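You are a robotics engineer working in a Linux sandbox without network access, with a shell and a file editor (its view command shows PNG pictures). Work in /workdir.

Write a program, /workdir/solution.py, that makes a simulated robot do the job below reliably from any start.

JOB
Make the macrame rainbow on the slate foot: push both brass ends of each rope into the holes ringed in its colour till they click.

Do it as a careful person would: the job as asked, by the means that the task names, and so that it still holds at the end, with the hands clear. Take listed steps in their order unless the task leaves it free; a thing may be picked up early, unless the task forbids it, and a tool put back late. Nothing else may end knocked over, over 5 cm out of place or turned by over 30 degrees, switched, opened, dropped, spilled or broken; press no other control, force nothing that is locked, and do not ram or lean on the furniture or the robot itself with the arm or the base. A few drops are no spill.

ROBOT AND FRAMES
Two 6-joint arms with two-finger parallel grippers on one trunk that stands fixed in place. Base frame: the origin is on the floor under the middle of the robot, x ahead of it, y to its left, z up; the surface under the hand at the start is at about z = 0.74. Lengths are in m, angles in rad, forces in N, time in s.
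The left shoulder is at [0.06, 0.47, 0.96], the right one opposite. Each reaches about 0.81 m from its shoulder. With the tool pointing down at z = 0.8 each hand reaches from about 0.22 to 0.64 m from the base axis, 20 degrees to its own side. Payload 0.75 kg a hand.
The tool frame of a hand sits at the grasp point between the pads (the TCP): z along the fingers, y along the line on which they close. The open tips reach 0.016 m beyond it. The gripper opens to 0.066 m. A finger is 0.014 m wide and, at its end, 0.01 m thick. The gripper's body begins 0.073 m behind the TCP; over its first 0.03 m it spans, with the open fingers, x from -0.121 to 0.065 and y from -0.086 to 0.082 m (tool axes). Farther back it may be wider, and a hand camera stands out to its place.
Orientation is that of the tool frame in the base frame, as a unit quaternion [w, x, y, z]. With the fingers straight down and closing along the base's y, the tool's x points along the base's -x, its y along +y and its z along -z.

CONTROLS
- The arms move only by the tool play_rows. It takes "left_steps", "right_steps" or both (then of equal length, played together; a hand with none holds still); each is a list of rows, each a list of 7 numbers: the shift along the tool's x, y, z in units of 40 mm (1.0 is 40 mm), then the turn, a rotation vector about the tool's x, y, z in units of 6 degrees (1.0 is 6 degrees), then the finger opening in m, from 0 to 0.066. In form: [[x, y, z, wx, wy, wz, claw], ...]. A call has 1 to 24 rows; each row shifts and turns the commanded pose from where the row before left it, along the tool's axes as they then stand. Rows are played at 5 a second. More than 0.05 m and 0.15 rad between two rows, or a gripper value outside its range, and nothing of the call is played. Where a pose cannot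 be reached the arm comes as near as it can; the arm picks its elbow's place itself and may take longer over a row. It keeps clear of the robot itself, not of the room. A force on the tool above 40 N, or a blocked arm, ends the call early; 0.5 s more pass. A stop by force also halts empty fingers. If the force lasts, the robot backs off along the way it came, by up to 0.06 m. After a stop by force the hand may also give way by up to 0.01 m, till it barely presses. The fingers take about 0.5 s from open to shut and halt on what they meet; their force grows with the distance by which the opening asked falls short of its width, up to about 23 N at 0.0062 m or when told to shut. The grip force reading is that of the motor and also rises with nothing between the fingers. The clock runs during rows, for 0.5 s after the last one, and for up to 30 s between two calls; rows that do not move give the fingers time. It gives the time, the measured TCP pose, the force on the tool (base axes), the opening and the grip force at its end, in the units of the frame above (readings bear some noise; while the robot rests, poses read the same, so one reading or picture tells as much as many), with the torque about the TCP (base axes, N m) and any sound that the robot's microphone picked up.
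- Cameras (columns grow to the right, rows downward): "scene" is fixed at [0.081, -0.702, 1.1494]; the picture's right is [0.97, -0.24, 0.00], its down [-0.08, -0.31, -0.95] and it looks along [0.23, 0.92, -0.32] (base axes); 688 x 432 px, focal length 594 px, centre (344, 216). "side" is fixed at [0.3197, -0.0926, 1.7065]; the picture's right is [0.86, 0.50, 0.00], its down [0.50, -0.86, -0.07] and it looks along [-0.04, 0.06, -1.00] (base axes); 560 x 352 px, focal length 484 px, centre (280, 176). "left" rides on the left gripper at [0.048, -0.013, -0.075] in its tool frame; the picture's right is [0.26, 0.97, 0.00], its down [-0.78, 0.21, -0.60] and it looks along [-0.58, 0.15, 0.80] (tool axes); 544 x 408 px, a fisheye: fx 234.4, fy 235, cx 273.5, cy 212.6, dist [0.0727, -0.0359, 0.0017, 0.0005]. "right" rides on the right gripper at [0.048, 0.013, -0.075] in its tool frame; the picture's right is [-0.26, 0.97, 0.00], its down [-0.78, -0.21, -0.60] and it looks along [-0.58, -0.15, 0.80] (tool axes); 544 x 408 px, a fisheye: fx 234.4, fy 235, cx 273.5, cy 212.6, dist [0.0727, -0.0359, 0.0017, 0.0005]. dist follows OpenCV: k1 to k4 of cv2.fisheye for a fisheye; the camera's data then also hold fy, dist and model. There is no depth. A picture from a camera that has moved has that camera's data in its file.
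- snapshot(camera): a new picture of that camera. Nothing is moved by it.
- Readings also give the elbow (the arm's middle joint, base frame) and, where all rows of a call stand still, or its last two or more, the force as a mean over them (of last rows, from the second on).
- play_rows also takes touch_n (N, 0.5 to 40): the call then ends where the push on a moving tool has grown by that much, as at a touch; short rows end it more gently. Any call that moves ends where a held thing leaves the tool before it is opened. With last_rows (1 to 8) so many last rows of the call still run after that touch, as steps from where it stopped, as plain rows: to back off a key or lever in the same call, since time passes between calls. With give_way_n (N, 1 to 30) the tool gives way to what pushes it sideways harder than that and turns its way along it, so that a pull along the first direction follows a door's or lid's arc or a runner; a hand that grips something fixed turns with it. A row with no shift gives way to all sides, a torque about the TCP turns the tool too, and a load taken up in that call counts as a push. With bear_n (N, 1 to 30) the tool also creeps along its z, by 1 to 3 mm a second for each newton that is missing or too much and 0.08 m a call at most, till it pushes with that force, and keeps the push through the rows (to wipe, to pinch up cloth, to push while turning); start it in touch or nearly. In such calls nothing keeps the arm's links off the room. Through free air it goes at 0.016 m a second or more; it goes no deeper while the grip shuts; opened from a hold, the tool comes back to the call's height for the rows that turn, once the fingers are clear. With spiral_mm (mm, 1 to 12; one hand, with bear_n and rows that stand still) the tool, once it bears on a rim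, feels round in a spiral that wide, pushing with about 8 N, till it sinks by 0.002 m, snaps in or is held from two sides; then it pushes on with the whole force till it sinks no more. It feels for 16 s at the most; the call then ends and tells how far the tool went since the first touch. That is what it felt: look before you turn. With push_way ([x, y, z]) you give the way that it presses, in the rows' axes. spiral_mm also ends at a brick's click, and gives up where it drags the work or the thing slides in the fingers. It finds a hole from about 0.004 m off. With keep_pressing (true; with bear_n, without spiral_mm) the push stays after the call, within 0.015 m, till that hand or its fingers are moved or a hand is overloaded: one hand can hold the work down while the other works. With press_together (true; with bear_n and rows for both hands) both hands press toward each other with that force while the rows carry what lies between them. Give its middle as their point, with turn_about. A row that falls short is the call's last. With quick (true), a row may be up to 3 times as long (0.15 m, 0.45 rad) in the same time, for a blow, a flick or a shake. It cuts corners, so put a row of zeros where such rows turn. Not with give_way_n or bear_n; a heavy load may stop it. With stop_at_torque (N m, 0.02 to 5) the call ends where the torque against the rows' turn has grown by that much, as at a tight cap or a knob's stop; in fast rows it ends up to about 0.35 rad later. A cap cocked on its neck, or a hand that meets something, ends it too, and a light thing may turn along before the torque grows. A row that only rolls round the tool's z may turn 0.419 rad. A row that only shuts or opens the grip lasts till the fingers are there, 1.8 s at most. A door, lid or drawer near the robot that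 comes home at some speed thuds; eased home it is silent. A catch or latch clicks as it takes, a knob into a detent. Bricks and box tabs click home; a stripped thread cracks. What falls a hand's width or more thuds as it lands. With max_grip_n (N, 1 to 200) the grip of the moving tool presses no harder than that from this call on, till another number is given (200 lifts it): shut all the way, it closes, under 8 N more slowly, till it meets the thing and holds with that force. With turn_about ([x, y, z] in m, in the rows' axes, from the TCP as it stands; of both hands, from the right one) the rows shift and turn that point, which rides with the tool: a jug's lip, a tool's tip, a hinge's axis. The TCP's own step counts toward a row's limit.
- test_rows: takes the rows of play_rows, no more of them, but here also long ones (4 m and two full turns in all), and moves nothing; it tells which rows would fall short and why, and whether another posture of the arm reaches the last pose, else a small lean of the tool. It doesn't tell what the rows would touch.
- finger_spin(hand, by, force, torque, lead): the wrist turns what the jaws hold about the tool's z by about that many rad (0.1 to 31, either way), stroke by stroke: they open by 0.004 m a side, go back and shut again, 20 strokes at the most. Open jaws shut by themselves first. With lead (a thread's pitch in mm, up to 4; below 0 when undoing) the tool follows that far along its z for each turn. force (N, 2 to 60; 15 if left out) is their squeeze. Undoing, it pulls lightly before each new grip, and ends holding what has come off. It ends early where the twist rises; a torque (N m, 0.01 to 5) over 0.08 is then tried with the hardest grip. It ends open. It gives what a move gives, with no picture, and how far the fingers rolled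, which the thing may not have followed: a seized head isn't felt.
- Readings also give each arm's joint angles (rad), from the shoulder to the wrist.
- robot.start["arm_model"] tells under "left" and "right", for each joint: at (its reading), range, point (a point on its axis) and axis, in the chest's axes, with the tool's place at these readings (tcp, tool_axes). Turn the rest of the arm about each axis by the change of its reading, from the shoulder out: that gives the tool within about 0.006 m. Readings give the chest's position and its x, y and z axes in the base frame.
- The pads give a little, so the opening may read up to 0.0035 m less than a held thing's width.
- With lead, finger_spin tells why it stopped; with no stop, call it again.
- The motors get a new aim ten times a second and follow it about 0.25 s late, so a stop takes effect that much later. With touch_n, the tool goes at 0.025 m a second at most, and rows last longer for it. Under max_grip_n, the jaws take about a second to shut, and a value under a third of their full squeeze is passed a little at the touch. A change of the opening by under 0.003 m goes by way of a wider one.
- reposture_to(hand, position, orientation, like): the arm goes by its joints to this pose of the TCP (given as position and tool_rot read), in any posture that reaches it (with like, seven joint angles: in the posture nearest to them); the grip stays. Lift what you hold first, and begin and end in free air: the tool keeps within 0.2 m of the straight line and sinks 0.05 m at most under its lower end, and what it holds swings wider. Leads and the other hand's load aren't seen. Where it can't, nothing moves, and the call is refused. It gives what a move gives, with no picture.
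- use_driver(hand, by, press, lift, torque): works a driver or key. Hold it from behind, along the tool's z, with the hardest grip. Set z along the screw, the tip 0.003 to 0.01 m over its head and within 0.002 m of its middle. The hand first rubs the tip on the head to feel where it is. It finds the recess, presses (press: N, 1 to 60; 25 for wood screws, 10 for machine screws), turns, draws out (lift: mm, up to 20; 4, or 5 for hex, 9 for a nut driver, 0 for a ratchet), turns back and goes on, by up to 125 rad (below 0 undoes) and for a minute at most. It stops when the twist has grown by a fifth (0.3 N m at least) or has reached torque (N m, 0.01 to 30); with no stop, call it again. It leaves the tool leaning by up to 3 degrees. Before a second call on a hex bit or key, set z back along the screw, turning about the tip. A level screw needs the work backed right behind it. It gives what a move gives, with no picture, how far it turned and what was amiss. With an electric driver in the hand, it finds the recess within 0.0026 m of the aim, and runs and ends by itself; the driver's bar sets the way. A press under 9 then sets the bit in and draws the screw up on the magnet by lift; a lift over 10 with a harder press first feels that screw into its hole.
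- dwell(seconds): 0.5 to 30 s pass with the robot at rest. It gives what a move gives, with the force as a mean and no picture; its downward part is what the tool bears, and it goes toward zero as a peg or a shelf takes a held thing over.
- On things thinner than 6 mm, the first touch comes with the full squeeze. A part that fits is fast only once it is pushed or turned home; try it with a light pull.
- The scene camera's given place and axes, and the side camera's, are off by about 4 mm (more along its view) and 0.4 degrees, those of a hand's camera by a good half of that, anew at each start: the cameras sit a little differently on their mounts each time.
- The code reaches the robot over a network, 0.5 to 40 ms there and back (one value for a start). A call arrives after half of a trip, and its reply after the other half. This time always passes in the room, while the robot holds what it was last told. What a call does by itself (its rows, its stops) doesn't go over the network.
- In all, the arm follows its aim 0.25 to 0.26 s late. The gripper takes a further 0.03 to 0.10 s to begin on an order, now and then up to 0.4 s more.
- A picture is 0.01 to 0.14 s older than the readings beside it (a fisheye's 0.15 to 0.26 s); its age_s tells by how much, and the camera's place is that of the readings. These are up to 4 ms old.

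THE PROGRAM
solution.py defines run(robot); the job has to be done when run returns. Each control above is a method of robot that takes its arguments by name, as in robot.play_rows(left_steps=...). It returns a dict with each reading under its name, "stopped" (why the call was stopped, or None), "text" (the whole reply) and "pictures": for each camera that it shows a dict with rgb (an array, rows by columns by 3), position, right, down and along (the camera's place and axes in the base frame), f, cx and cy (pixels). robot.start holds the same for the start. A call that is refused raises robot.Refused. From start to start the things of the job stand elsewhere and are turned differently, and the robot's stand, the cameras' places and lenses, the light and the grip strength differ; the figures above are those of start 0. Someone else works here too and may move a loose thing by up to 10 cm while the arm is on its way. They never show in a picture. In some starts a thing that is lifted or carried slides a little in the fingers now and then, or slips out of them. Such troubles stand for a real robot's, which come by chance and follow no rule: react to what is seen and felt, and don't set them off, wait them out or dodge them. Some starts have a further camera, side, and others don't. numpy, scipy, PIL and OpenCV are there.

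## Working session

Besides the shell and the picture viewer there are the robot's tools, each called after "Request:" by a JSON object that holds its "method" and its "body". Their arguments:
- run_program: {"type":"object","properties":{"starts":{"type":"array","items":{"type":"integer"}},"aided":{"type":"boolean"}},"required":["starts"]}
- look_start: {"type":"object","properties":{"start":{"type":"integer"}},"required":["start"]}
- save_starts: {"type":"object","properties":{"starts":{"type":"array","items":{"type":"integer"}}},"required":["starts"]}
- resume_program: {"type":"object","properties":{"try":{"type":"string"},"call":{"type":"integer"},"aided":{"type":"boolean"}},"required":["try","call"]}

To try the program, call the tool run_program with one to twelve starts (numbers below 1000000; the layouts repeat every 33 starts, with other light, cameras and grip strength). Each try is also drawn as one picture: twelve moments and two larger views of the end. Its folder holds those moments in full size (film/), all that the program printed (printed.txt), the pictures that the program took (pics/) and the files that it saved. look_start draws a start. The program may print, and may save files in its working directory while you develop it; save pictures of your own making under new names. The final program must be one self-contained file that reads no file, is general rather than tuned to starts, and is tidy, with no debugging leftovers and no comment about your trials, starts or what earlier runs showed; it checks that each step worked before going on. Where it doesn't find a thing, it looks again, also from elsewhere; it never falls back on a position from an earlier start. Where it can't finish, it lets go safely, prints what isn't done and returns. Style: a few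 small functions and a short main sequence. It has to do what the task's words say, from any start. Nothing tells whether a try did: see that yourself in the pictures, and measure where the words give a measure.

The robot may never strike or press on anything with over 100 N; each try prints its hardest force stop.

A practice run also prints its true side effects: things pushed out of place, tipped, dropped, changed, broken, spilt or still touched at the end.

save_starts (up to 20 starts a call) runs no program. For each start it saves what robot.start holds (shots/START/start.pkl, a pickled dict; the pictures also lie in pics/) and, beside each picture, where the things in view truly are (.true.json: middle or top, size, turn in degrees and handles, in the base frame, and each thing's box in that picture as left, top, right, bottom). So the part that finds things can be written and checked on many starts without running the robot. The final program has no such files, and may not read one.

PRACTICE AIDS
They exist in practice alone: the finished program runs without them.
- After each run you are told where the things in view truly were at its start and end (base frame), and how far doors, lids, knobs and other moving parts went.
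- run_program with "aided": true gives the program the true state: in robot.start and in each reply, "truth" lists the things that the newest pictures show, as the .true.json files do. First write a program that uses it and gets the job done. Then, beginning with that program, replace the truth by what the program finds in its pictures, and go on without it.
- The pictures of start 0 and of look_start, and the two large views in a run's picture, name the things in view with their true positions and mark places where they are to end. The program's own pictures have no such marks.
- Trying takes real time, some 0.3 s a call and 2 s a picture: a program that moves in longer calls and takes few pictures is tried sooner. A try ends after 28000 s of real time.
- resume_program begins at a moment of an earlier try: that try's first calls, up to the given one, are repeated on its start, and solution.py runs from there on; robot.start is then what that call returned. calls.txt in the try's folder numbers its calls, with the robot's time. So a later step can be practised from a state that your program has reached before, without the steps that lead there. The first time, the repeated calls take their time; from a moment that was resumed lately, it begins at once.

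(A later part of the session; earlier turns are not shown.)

```bash
cd /workdir; ls; wc -l src/*.py; cat src/p4.py
```

```text
__pycache__
dev
final_037.py
jam.sh
jam2.sh
mk.sh
pics
rs.sh
runs
shots
solution.py
src
src_bak_024
src_bak_028
src_bak_029
src_bak_030
src_bak_031
src_bak_032
src_bak_033
src_bak_035
src_bak_036
start0
tools
view
  387 src/p1.py
  178 src/p2.py
  418 src/p3.py
  594 src/p4.py
 1577 total


# ---------------------------------------------------------------- planning

HELD_OPENING, RELEASE_OPENING, APPROACH = 0.015, 0.019, 0.06
MOST_FAILURES = 12
# Ways to set the jaws: opening and offset, then the cost of a rope under either finger and of the way itself.
# A finger that hugs the ferrule slides down into the groove beside it and wedges a neighbour aside.
JAWS = {(0.029, 0): ((300, 300), 0), (0.02, 0): ((120, 120), 0.25),
        (0.021, 0.0035): ((50, 300), 0.2), (0.021, -0.0035): ((300, 50), 0.2)}
SLANTED_JAWS = {(0.038, 0): ((300, 300), 0.4)}
Grasp = collections.namedtuple("Grasp", "cost plug tool opening wrist")


def ideal_hold(angle):
    """A plug in the tool frame, gripped behind the ferrule's middle, its pin at an angle to the fingers."""
    axis = np.array([np.sin(angle), 0, np.cos(angle)])
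    return Plug(np.array([0.002, 0, 0.01]) + 0.0025 * axis, axis)


def holding(plug, sideways, held):
    """The tool pose that puts the held plug in another's place, the fingers closing along `sideways`."""
    return plug.frame(sideways) @ np.linalg.inv(held.frame(Y))


def drawn_back(tool, distance=APPROACH):
    return tool @ pose(-distance * Z)


def over_hole(hole, heading, held, height):
    return holding(Plug(hole + (height + PIN_TIP) * Z, -Z), turn(Z * heading) @ Y, held)


def headings(arm, hole, held):
    """The directions from which the hand can put the held plug in a hole, the best first."""
    options = []
    for off_square in np.radians(np.arange(-40, 41, 4)):
        heading = arm.calibration.x[-1] + off_square
        tools = [over_hole(hole, heading, held, height) for height in (-0.014, 0.02)]
        if arm.choose_wrist(tools):
            gap = arm.room.clearance(tools, HELD_OPENING)
            stretch = np.linalg.norm(to_world(tools[0], -HAND * Z) - SHOULDER)
            if gap > 0.0005:
                options.append((abs(off_square) + 200 * max(0.004 - gap, 0) + 30 * max(stretch - 0.575, 0), heading))
    return [heading for _, heading in sorted(options)]


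def grasps(arm, plug, ropes, angles, slant=0):
    """Ways to grip a plug, the best first: deep, with room for the hand, and with no rope under the fingers.

    With a slant the jaws do not stand square to the plug; they turn it as they shut.
    """
    cells = np.vstack([*ropes.values(), np.zeros(3)])
    others = cKDTree(cells[plug.distance(cells, 0.03) > 0.0115])
    plug = Plug(plug.centre, turn(Z * slant) @ plug.axis, plug.colour, plug.score)
    across = plug.frame(unit(np.cross(plug.axis, (0.1, 0.2, 1))))[:3, :3]
    options = []
    for (opening, aside), (fear, toll) in (SLANTED_JAWS if slant else JAWS).items():
        fingers, fear = np.array([finger_points(opening, side) for side in (-1, 1)]), np.array(fear)
        for angle, roll in np.radians(grid(angles, np.arange(0, 360, 5))):
            tool = holding(plug, across @ (np.cos(roll), np.sin(roll), 0), ideal_hold(angle)) @ pose(aside * Y)
            shallow = max(TABLE + 0.0005 - to_world(tool, fingers)[..., 2].min(), 0) / max(-tool[2, 2], 0.15)
            way_in = [drawn_back(tool, shallow + back) for back in (0, 0.015, 0.035, APPROACH)]
            if tool[2, 2] > -0.15 or shallow > 0.0045 or not (wrist := arm.choose_wrist(way_in)):
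                continue
            tips, body = (np.concatenate([to_world(t, points) for t in way_in], -2) for points in (fingers, HAND_BODY))
            gap = min(arm.room.gaps(np.vstack(tips))[1].min(), np.min(arm.room.gaps(body)) - 0.006)
            if gap > 0.001:
                on_tips, on_body = (np.maximum(0.005 - others.query(points, distance_upper_bound=0.01)[0], 0)
                                    for points in (tips, body))
                cost = (300 * shallow + 8 * (shallow > 0) * tool[2, 1] ** 2 + 150 * max(0.008 - gap, 0)
                        + fear @ (on_tips.max(1) + on_tips.sum(1) / 50) + 60 * on_body.max()
                        + 80 * max(-arm.room.from_arches(body, 2), 0)
                        + np.radians(max(angles)) - angle + toll + 1.5 * arm.room.repetition(way_in[0]))
                options.append(Grasp(cost, plug, way_in[0], opening, wrist))
    return sorted(options, key=lambda grasp: grasp.cost)


def leash_path(arm, start, end, held, rise):
    """Joint angles between two postures that lead the held plug on a level line and turn it little, or None."""
    path = [start, *joint_stops(start, end, 0.3)]
    places = np.linspace(*(to_world(arm.calibration.hand(q), held.centre) for q in (start, end)), len(path))
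    places[:, 2] = places[:, 2].max() + rise
    path = [arm.calibration.bring(q, held.centre, place) for q, place in zip(path, places)]
    if any(q is None for q in path):
        return None
    tools = [arm.calibration.hand(q) for q in path]
    turns = [np.linalg.norm(twist_between(*pair)[3:]) for pair in [(tools[0], tools[-1]), *zip(tools, tools[1:])]]
    return path if sum(turns[1:]) < turns[0] + 0.7 and arm.room.clearance(tools, HELD_OPENING) > 0.002 else None


def plan_leash(arm, start, held):
    """For a plug whose rope is already fast: the way to its hole and the heading there, or None."""
    hole = arm.room.hole(held.colour, -min(arm.room.seated[held.colour]))
    for heading in headings(arm, hole, held)[:5]:
        tools = [over_hole(hole, heading, held, height) for height in (0.012, -0.014)]
        ends = [arm.calibration.joints_for(tools[0], wrist) for wrist in (1, -1) if arm.choose_wrist(tools, [wrist])]
        for end in sorted(ends, key=lambda q: np.abs(q - start).max()):
            for rise in (0.008, 0.025, 0.05):
                if (path := leash_path(arm, start, end, held, rise)) is not None:
                    return path, heading
    return None


def plan_grasp(arm, plugs, ropes):
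    """The best grasp of any of these plugs, or None; a second end must also get to its hole."""
    options = [grasp for plug in plugs for grasp in grasps(arm, plug, ropes, (46, 54, 62))[:20]]
    for grasp in sorted(options, key=lambda grasp: grasp.cost - 3 * grasp.plug.score):
        if not arm.room.seated[grasp.plug.colour]:
            return grasp
        held = grasp.plug.seen_from(grasp.tool)
        held.centre[1] = 0
        for wrist in (grasp.wrist, -grasp.wrist):
            if (arm.choose_wrist([drawn_back(grasp.tool), grasp.tool], [wrist])
                    and plan_leash(arm, arm.calibration.joints_for(grasp.tool, wrist), held)):
                return grasp._replace(wrist=wrist)
    return None


def first_that_drags(arm, options, shift, lift=0):
    """The first of these grasps from which the hand can rise and make this shift, and the poses it then passes."""
    for grasp in options:
        way = [shifted(grasp.tool, step) for step in ((shift[2] + lift) * Z, shift + lift * Z, shift)]
        passed = [grasp.tool, *np.linspace(way[0], way[1], 8), way[2]]
        wrist = arm.choose_wrist([drawn_back(grasp.tool), *passed, drawn_back(way[2])])
        if wrist and arm.room.clearance(passed[1:], grasp.opening) > 0.004:
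            return grasp._replace(wrist=wrist), way if lift else way[:2]
    return None


def plan_rehang(arm, plugs, ropes):
    """Where to grip a rope that is fast at one end, and how to shift its other end to the front of the foot."""
    for plug in plugs:
        pieces = [Plug(plug.centre - back * plug.axis, plug.axis) for back in (0, 0.03, 0.045)]
        options = [grasp for piece in pieces for grasp in grasps(arm, piece, ropes, (30, 50, 70, 90, 110))[:8]]
        shift = to_world(arm.calibration.foot(), -(0.03 + HOLE_OFFSET[plug.colour] / 2) * X) - plug.centre
        shift[2] = max(FOOT_TOP - plug.tip()[2], 0) + 0.008
        if drag := first_that_drags(arm, sorted(options, key=lambda grasp: grasp.cost), shift):
            return drag
    return None


def rope_pieces(cells, plugs):
    """The ends and short pieces of a rope on the table, each facing both ways, in the form of plugs."""
    lines = [(plug.centre[:2], plug.axis[:2]) for plug in plugs]
    for near in sorted(cKDTree(cells).query_ball_point(cells, 0.015), key=len, reverse=True):
        centre = cells[near, :2].mean(0)
        if len(near) > 20 and all(np.linalg.norm(centre - other) > 0.025 for other, _ in lines):
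            lines.append((centre, np.linalg.svd(cells[near, :2] - centre)[2][0]))
    return [Plug(np.r_[centre, TABLE + FERRULE_RADIUS], np.r_[way * axis, 0])
            for centre, axis in lines for way in (1, -1)]


def plan_drag(arm, colour, plugs, ropes, lift=0):
    """Where to grip a lying rope and how to shift it into the open, lifted so far on the way; or None.

    The shift goes partly sideways and the grip leads it, which draws the two ends apart.
    A rope that reaches under the platform is drawn well out, or it would slide off the table's edge there.
    """
    lying = arm.room.lying_part(ropes[colour])
    whole = np.vstack([lying[::10], *((plug.centre, plug.tip()) for plug in plugs)])
    if len(whole) < 2:
        return None
    sideways = np.r_[np.linalg.svd(whole[:, :2] - whole[:, :2].mean(0), full_matrices=False)[2][1], 0]
    cells = np.vstack(list(ropes.values()))
    others = cKDTree(np.vstack([cells[cKDTree(whole).query(cells)[0] > 0.018], np.zeros(3)]))
    outward = 0.15 if whole[:, 0].min() < PLATFORM[0] + PLATFORM_HALF[0] + 0.025 else -1

    def crowding(shift):
        way = [whole + share * shift for share in (0, 0.25, 0.5, 0.75, 1)]
        gaps = [arm.room.gaps(points)[1].min() for points in way]
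        apart = np.array([others.query(points)[0] for points in way])
        outside = np.maximum((0.3, -0.42) - way[-1].min(0)[:2], 0) + np.maximum(way[-1].max(0)[:2] - (0.44, 0.08), 0)
        return (0.15 * np.linalg.norm(shift) + outside.sum() + max(0.04 - abs(shift @ sideways), 0)
                + max(0.05 - gaps[-1], 0) + 10 * max(min(gaps[0], 0.02) - min(gaps), 0)
                + 3 * max(0.04 - apart[-1].min(), 0) + np.mean(apart[1:] < 0.015) + 2 * max(outward - shift[0], 0))

    shifts = grid(np.arange(-0.2, 0.21, 0.02), np.arange(-0.32, 0.3, 0.02), [0])
    pieces = rope_pieces(lying[lying[:, 2] < TABLE + 0.013], plugs)
    options = [grasp for piece in pieces for slant in (0, -0.55, 0.55)
               for grasp in grasps(arm, piece, ropes, (60, 75, 90), slant)[:2]]
    shortest = np.clip(0.04 * len(arm.room.tried), 0.045, 0.22)  # where short shifts did not help, go farther
    for shift in sorted(shifts[np.linalg.norm(shifts, axis=1) > shortest], key=crowding)[:200]:
        lead = 4 * unit(shift) + 10 * sideways * np.sign(shift @ sideways)
        options.sort(key=lambda grasp: grasp.cost - grasp.plug.centre @ lead)
        if drag := first_that_drags(arm, options, shift + 0.008 * Z, lift):
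            return drag
    return None


# ---------------------------------------------------------------- the steps

# Ways to look at a rope: the hand's heading and tilt in degrees, and the camera's distance.
LYING_SIGHTS = ((60, 20, 0.24), (0, -18, 0.24), (70, -25, 0.24))
STANDING_SIGHTS = ((40, 40, 0.24), (0, 0, 0.3), (-15, 40, 0.24), (10, 60, 0.22))


def survey_foot(arm):
    """Find the foot and the card beside it."""
    views = []
    for x, y, heading, tilt in ((0.48, -0.08, 0, 12), (0.48, -0.2, 10, 25), (0.5, 0.05, 30, 30), (0.4, -0.1, 0, 0)):
        views += arm.views_of((x, y, TABLE), [(heading, tilt, 0.33)])
        if arm.calibration.foot_known():
            beside = to_world(arm.calibration.foot(), 0.18 * Y - 0.03 * X)
            arm.room.card = find_card(views + arm.views_of(beside, [(0, 42, 0.32), (20, 20, 0.3), (90, 20, 0.3)]))
            return
    raise Trouble("the foot was not found")


def survey_rope(arm, colour, attempt):
    """Views that show where a rope's loose ends are, roughly, and that place; it varies with the attempt."""
    if arm.room.seated[colour]:
        front, along = ((1, 0.3), (0.4, -1), (0.4, 1.2))[attempt % 3]
        side = min(arm.room.seated[colour])
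        return [], to_world(arm.calibration.foot(), HOLE_OFFSET[colour] * (along * side * Y - front * X))
    x = (0.28, 0.33, 0.25)[attempt % 3]
    views = [view for y in (-0.05, -0.2, -0.35) for view in arm.views_of((x, y, TABLE), [(0, 0, 0.38)])]
    lying = arm.room.lying_part(find_ropes(views)[colour])
    return views, lying.mean(0) if len(lying) else to_world(arm.calibration.foot(), -0.03 * X)


def loose_ends(room, views, colour):
    plugs = [plug for plug in find_plugs(views, colour, 0.3 if room.seated[colour] else 0.5)
             if np.all(room.gaps(np.array([plug.centre, plug.tip()]))[1] > (0.003, -0.004))]
    return [plug for plug in plugs if plug.score > plugs[0].score - 0.15][:2 - len(room.seated[colour])]


def find_ends(arm, colour, attempt):
    """A rope's loose ends and the views that show them; doubtful ones are looked at from closer by."""
    views, target = survey_rope(arm, colour, attempt)
    sights = np.array(STANDING_SIGHTS if arm.room.seated[colour] else LYING_SIGHTS) + ((0, 25, -20)[attempt % 3], 0, 0)
    views += arm.views_of(target, sights)
    if not views:
        raise Trouble("the rope cannot be looked at")
    plugs = loose_ends(arm.room, views, colour)
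    if plugs and plugs[0].score < 0.75:
        views += arm.views_of(np.mean([plug.centre for plug in plugs], 0), sights[-2:] + (20, 0, -0.05))
        plugs = loose_ends(arm.room, views, colour)
    return plugs, views


def close_on(arm, tool, opening, plug=None):
    """Move in along the fingers, which may just meet the table, and shut them. A plug is sighted on the way."""
    arm.opening, arm.clicked = opening, False
    arm.settle(drawn_back(tool, 0.022), 0.0015)
    if plug:
        tool = shifted(tool, sidestep(arm.look(), plug, tool[:3, 1]))
        arm.settle(drawn_back(tool, 0.022), 0.001)
    with contextlib.suppress(Trouble):  # it may stop a little short
        arm.glide(tool, 0.006)
    arm.relax()
    if np.linalg.norm(arm.tool[:3, 3] - tool[:3, 3]) > 0.007:
        raise Trouble("something is in the fingers' way")
    arm.grip(0)
    if not (0.0125 < arm.width < 0.0165 if plug else 0.006 < arm.width):
        raise Trouble("the fingers closed on nothing, or on the wrong thing")


def drag_clear(arm, grasp, way):
    """Grip a rope, lead it through these poses of the hand and let go."""
    arm.room.tried.append(grasp.tool)
    arm.swing(drawn_back(grasp.tool), grasp.wrist)
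    close_on(arm, grasp.tool, grasp.opening)
    for tool in way:
        arm.glide(tool, 0.01)
    let_go(arm)


def pick_up(arm, grasp, views, fussy):
    """Look at the plug once more from close by and grip it. Returns it in the tool frame."""
    arm.room.tried.append(grasp.tool)
    arm.swing(drawn_back(grasp.tool), grasp.wrist)
    close = arm.look()
    plug = refine_plug(views + [close], grasp.plug, 0.002)
    if score_plug([close], plug) < 0.45 or np.linalg.norm(plug.centre - grasp.plug.centre) > 0.008:
        if fussy:
            raise Trouble("the plug is hidden, or not where it was seen")
        plug = grasp.plug
    tool = holding(plug, grasp.tool[:3, 1], grasp.plug.seen_from(grasp.tool))
    tool[2, 3] += max(TABLE + 0.0005 - to_world(tool, hand_points(grasp.opening))[:, 2].min(), 0)
    close_on(arm, tool, grasp.opening, plug)
    held = check_hold(arm, plug.seen_from(arm.tool))
    if fussy and held.centre[2] > FINGER_TIP + 0.001:
        raise Trouble("the grip is too shallow")
    return held


def check_hold(arm, held):
    """Look, and measure the plug between the fingers anew."""
    view = arm.look()
    if arm.width < 0.0125:
        raise Trouble("the plug slipped out of the fingers")
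    seen = measure_held(view, arm.calibration.seat(), held)
    if seen.score < 0.4:
        slid = measure_held(view, arm.calibration.seat(), held, (-0.02, -0.015, -0.01, 0.009))
        seen = slid if slid.score > 0.5 else seen
    return seen


def plan_landing(arm, hole, heading, held, side):
    """How to let a hanging rope down in front of its hole: the joint angles from above down to there."""
    offset, axes, options = HOLE_OFFSET[held.colour], arm.calibration.foot()[:3, :3], []
    for share, aside, wrist in grid([1, 0.8, 0.6, 0.4], np.arange(0, 0.1, 0.02), [1, -1]):
        front = hole - axes @ (share * (0.05 + offset), side * aside, 0)
        down = [over_hole(front, heading, held, height) for height in np.linspace(0.04 + 2 * offset, 0.02, 5)]
        way_in = strides(down[-1], over_hole(hole, heading, held, 0.008), 0.02)
        path = [arm.calibration.joints_for(tool, wrist) for tool in down]
        if all(q is not None for q in path) and arm.choose_wrist([down[-1], way_in[-1]], [wrist]):
            tight = max(0.008 - arm.room.clearance([*down, *way_in[:-1]], HELD_OPENING), 0)
            travel = np.abs(np.diff([arm.q, *path], axis=0)).max(1) @ (0.3, 1, 1, 1, 1)
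            options.append((30 * tight + 0.15 * (1 - share) + aside + 0.01 * travel, path))
    return min(options, key=lambda option: option[0])[1] if options else None


def carry_first(arm, held, side):
    """Bring a plug upright to its hole, low from the front, so that the other end trails in front of the foot."""
    for heading in headings(arm, arm.room.hole(held.colour, side), held):
        if path := plan_landing(arm, arm.room.hole(held.colour, side), heading, held, side):
            break
    else:
        raise Trouble("the hole is out of reach")
    arm.swing(arm.calibration.hand(path[0]), np.sign(path[0][4]), least_height=arm.tool[2, 3])
    arm.follow(path[1:])
    held = check_hold(arm, held)
    hole = arm.room.hole(held.colour, side)
    front = (to_world(arm.tool, held.tip()) - hole) * (1, 1, 0)
    for share in (0.7, 0):
        arm.glide(over_hole(hole + share * front, heading, held, 0.008), 0.012)
    return heading


def carry_second(arm, held):
    plan = plan_leash(arm, arm.q, held)
    if plan is None:
        raise Trouble("no way to the hole")
    arm.follow(plan[0])
    return plan[1]


def pin_depth(arm, held):
    return FOOT_TOP - to_world(arm.tool, held.tip())[2]


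def enter_hole(arm, held, side, heading, probe):
    """Hover over the hole, a little beyond or short of it by `probe`, and lower the pin gently."""
    for look in range(5):
        goal = over_hole(arm.room.hole(held.colour, side) + probe * turn(Z * heading) @ X, heading, held, 0.003)
        miss = to_world(arm.tool, held.tip()) - to_world(goal, held.tip())
        if look == 4 or np.linalg.norm(miss * (1, 1, 0.4)) < 0.0012:
            break
        arm.settle(goal)
        held = steadied(held, check_hold(arm, held))
    for depth in (0.003, 0.006, 0.009, 0.009):
        arm.glide(shifted(goal, -depth * Z), 0.003)
    return held


def steadied(held, seen):
    """The mean of two measurements of the held plug, unless it has slid between them."""
    if abs((seen.tip() - held.tip()) @ X) > 0.002:
        return seen
    return Plug((held.centre + seen.centre) / 2, held.axis + seen.axis, held.colour, seen.score)


def bear_down(arm, held, outward):
    """Push ever harder. The wrist yields outwards, which would tip the plug and wedge it, so the push leans back."""
    start = arm.tool
    for force in (4, 8, 12, 15, 18, 21):
        drift = (to_local(start, to_world(arm.tool, held.centre)) - held.centre) @ outward
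        way = unit(held.axis - np.clip(0.2 + drift / 0.006, -0.2, 0.6) * outward)
        reply = arm.robot.play_rows(right_steps=[[0] * 7] * 4, bear_n=force, give_way_n=1, push_way=way.tolist(),
                                    turn_about=held.tip().tolist())
        if arm.read(reply)["stopped"] or arm.clicked:
            return


def press(arm, held):
    """Press the pin down till it clicks; if it sticks, ease off and try again with the plug tipped either way."""
    entry, outward = arm.tool, np.cross(held.axis, Y)
    bear_down(arm, held, outward)
    for aim in (0.002, -0.002):
        if not arm.clicked and arm.width > 0.0125:
            arm.relax()
            arm.glide(entry @ pose(aim * outward + 0.002 * held.axis), 0.003)
            bear_down(arm, held, outward)
    arm.calibration.doubt_foot(0.002)


def resists_pull(arm):
    arm.relax()
    pulled = shifted(arm.tool, 0.007 * Z)
    arm.glide(pulled, 0.004)
    short = pulled[2, 3] - arm.tool[2, 3]
    arm.relax()
    return short > 0.0035


def latches(arm, held):
    """Press a plug that stands in its hole. Returns whether it clicked and then bore a light pull."""
    press(arm, held)
    if arm.width < 0.0125 and not arm.clicked:
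        raise Trouble("the plug slipped out of the fingers")
    return arm.clicked and resists_pull(arm)


def comes_out(arm, held):
    """Lift the pin clear of the foot, pulling too lightly to lift the foot with it. Returns whether it came."""
    arm.relax()
    asked = arm.tool[2, 3]
    while pin_depth(arm, held) > -0.004:
        if asked - arm.tool[2, 3] > 0.011:
            arm.relax()
            return False
        arm.glide(shifted(arm.tool, 0.005 * Z), 0.003)
        asked += 0.005
    arm.clicked = False
    return True


def leave_seated(arm, colour, side):
    arm.room.seated[colour].add(side)
    arm.room.unsure, arm.room.tried = None, []
    let_go(arm)


def push_home(arm, held, side, heading):
    """Put the pin in its hole and press it home; where it misses or jams, try a little to either side."""
    for probe in (-0.0017, -0.0037, 0.0005, -0.0025, -0.006, 0.003):
        home = over_hole(arm.room.hole(held.colour, side), heading, held, -0.014)
        if arm.room.clearance([home], HELD_OPENING) < -0.001:
            raise Trouble("the plug has slid too far between the fingers")
        arm.room.unsure = (held.colour, side)
        held = enter_hole(arm, held, side, heading, probe)
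        if pin_depth(arm, held) > 0.003 and latches(arm, held):
            return leave_seated(arm, held.colour, side)
        if not comes_out(arm, held):
            let_go(arm)
            raise Trouble("the pin is jammed")
        held = check_hold(arm, held)
    raise Trouble("the pin did not go home")


def press_again(arm, colour, side):
    """Take a fresh hold of a plug that stands in its hole without having clicked; press it home or set it in anew."""
    plug, held = Plug(arm.room.hole(colour, side) + (FERRULE_HALF + 0.003) * Z, -Z, colour), ideal_hold(np.radians(54))
    held.colour = colour
    for heading in headings(arm, arm.room.hole(colour, side), held):
        tool = holding(plug, turn(Z * heading) @ Y, held)
        if wrist := arm.choose_wrist([drawn_back(tool), tool]):
            arm.swing(drawn_back(tool), wrist)
            arm.look()
            tool[:2, 3] += (arm.room.hole(colour, side) - plug.centre)[:2]
            close_on(arm, tool, 0.023)
            if latches(arm, held) or not comes_out(arm, held):
                return leave_seated(arm, colour, side)
            return push_home(arm, check_hold(arm, held), side, heading)
    raise Trouble("the hole is out of reach")


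def let_go(arm):
    """Open a little, back away, and open wide."""
    arm.grip(min(max(RELEASE_OPENING, arm.width + 0.004, arm.opening), WIDE_OPEN))
    arm.glide(drawn_back(arm.tool, 0.035), 0.008)
    arm.glide(shifted(drawn_back(arm.tool, 0.05), 0.02 * Z))
    arm.grip(WIDE_OPEN)


def set_down(arm):
    """Lower what the hand holds to the table, clear of the foot."""
    points = np.vstack([hand_points(RELEASE_OPENING), ideal_hold(np.radians(54)).tip()])
    for back in np.arange(0, 0.15, 0.02):
        above_table = shifted(arm.tool, -back * arm.calibration.foot()[:3, 0])
        drop = arm.room.gaps(to_world(above_table, points))[0].min() - 0.008
        if drop < 0.01 or all(arm.room.gaps(to_world(above_table, points) - share * drop * Z)[1].min() > 0.008
                              for share in (0, 0.5, 1)):
            break
    if drop >= 0.01:
        for tool in (shifted(arm.tool, 0.015 * Z), shifted(above_table, 0.015 * Z), shifted(above_table, -drop * Z)):
            arm.glide(tool, 0.01)


def recover(arm):
    """After a step went wrong: take the load off the hand, put down what it holds and let go."""
    for step in (Arm.relax, set_down, let_go, let_go):
        if arm.opening < WIDE_OPEN and (step is not set_down or arm.opening < 0.006 < arm.width and not arm.clicked):
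            with contextlib.suppress(Trouble, arm.robot.Refused):
                step(arm)


def rope_in_the_way(room, colour, plugs, views, ropes):
    """Another loose rope that lies across this loose one, or against one of these plugs; or None."""
    lying = room.lying_part(ropes[colour])
    for other in (c for c, sides in room.seated.items() if c != colour and not sides):
        if not room.seated[colour] and len(lying) and lies_across(views, colour, other, lying):
            return other
        for plug in plugs:
            distances = plug.distance(room.on_open_table(ropes[other], 0.05))
            if np.sum((distances > 0.012) & (distances < 0.03)) > 25:
                return other
    return None


def choose_grasp(arm, colour, attempt):
    """A grasp of a loose end, with the views and the ropes; if that is hard to get at, a rope is shifted first.

    A rope that crosses itself untwists if the end of its lower leg goes in first.
    """
    fast = bool(arm.room.seated[colour])
    for good_enough in (3, np.inf) if fast else (1.2, 2, np.inf):
        ends, views = find_ends(arm, colour, attempt)
        ropes = find_ropes(views)
        plugs = [end for end in ends if fast or attempt > 4 or not crosses_on_top(views, end, ropes[colour])] or ends
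        grasp, drag = plan_grasp(arm, plugs, ropes), None
        to_free = plugs if len(plugs) < len(ends) or fast and arm.room.tried else []
        if good_enough < np.inf and (other := rope_in_the_way(arm.room, colour, to_free, views, ropes)):
            its_plugs, its_views = find_ends(arm, other, attempt)
            drag = plan_drag(arm, other, its_plugs, find_ropes(its_views), lift=0 if fast else 0.08)
        if not drag and (grasp.cost if grasp else 99) > good_enough:
            drag = plan_rehang(arm, plugs, ropes) if fast else plan_drag(arm, colour, plugs, ropes)
        if not drag:
            break
        drag_clear(arm, *drag)
    if grasp is None:
        raise Trouble("no loose end can be gripped")
    return grasp, views, ropes


def plug_one_end(arm, colour, attempt):
    grasp, views, ropes = choose_grasp(arm, colour, attempt)
    held = pick_up(arm, grasp, views, fussy=attempt % 3 < 2)
    if arm.room.seated[colour]:
        side, heading = -min(arm.room.seated[colour]), carry_second(arm, held)
    else:
        arm.glide(shifted(arm.tool, 0.04 * Z), 0.01)
        held = check_hold(arm, held)
        side = -1 if bends_left(grasp.plug, ropes[colour]) else 1  # the rope must arch towards its other hole
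        arm.rise(1.0)
        heading = carry_first(arm, held, side)
    push_home(arm, check_hold(arm, held), side, heading)


def ropes_rising(arm):
    """Look at the foot. Returns the holes, as colour and side, from which their own rope rises."""
    views = arm.views_of(arm.calibration.foot()[:3, 3], [(20, 45, 0.26), (-10, 45, 0.26)])
    if not views:
        raise Trouble("the foot cannot be looked at")
    stub = grid([0], [-0.003, 0, 0.003], [0.031, 0.035, 0.039])
    return {(colour, side) for colour in HOLE_OFFSET for side in (-1, 1)
            if max(view.shows(colour, arm.room.hole(colour, side) + stub).mean() for view in views) > 0.3}


def inspect(arm):
    """Press home an end that was left standing in its hole, and strike off one that has left a finished arch."""
    rising = ropes_rising(arm)
    if arm.room.unsure in rising and arm.room.regrips[arm.room.unsure] < 3:
        arm.room.regrips[arm.room.unsure] += 1
        press_again(arm, *arm.room.unsure)
    arm.room.unsure = None
    for colour, sides in arm.room.seated.items():
        if len(sides) == 2 and (missing := {side for side in sides if (colour, side) not in rising}):
            sides -= missing
            raise Trouble(f"an end of the {colour} rope has come out")


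def next_job(room, failures):
    """The outermost rope that still has an end to plug in, with the number of its ends seated; or None."""
    jobs = [(colour, len(sides)) for colour, sides in room.seated.items() if len(sides) < 2]
    return next((job for job in jobs if failures[job] < MOST_FAILURES), None)


def run(robot):
    park_left_hand(robot)
    arm = Arm(robot)
    arm.look()
    home, failures = arm.tool, collections.Counter()
    while job := next_job(arm.room, failures):
        try:
            if arm.room.card is None:
                survey_foot(arm)
            if arm.room.unsure:
                inspect(arm)
            if job == next_job(arm.room, failures):
                plug_one_end(arm, job[0], failures[job])
            if len(arm.room.seated[job[0]]) == 2:
                inspect(arm)
        except (Trouble, robot.Refused) as trouble:
            print(f"{job[0]} rope: {trouble}")
            failures[job] += 1
            recover(arm)
    with contextlib.suppress(Trouble, robot.Refused):
        arm.swing(home, 1)
    for colour, sides in arm.room.seated.items():
        if len(sides) < 2:
            print(f"Not done: {2 - len(sides)} end(s) of the {colour} rope are not plugged in.")
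```

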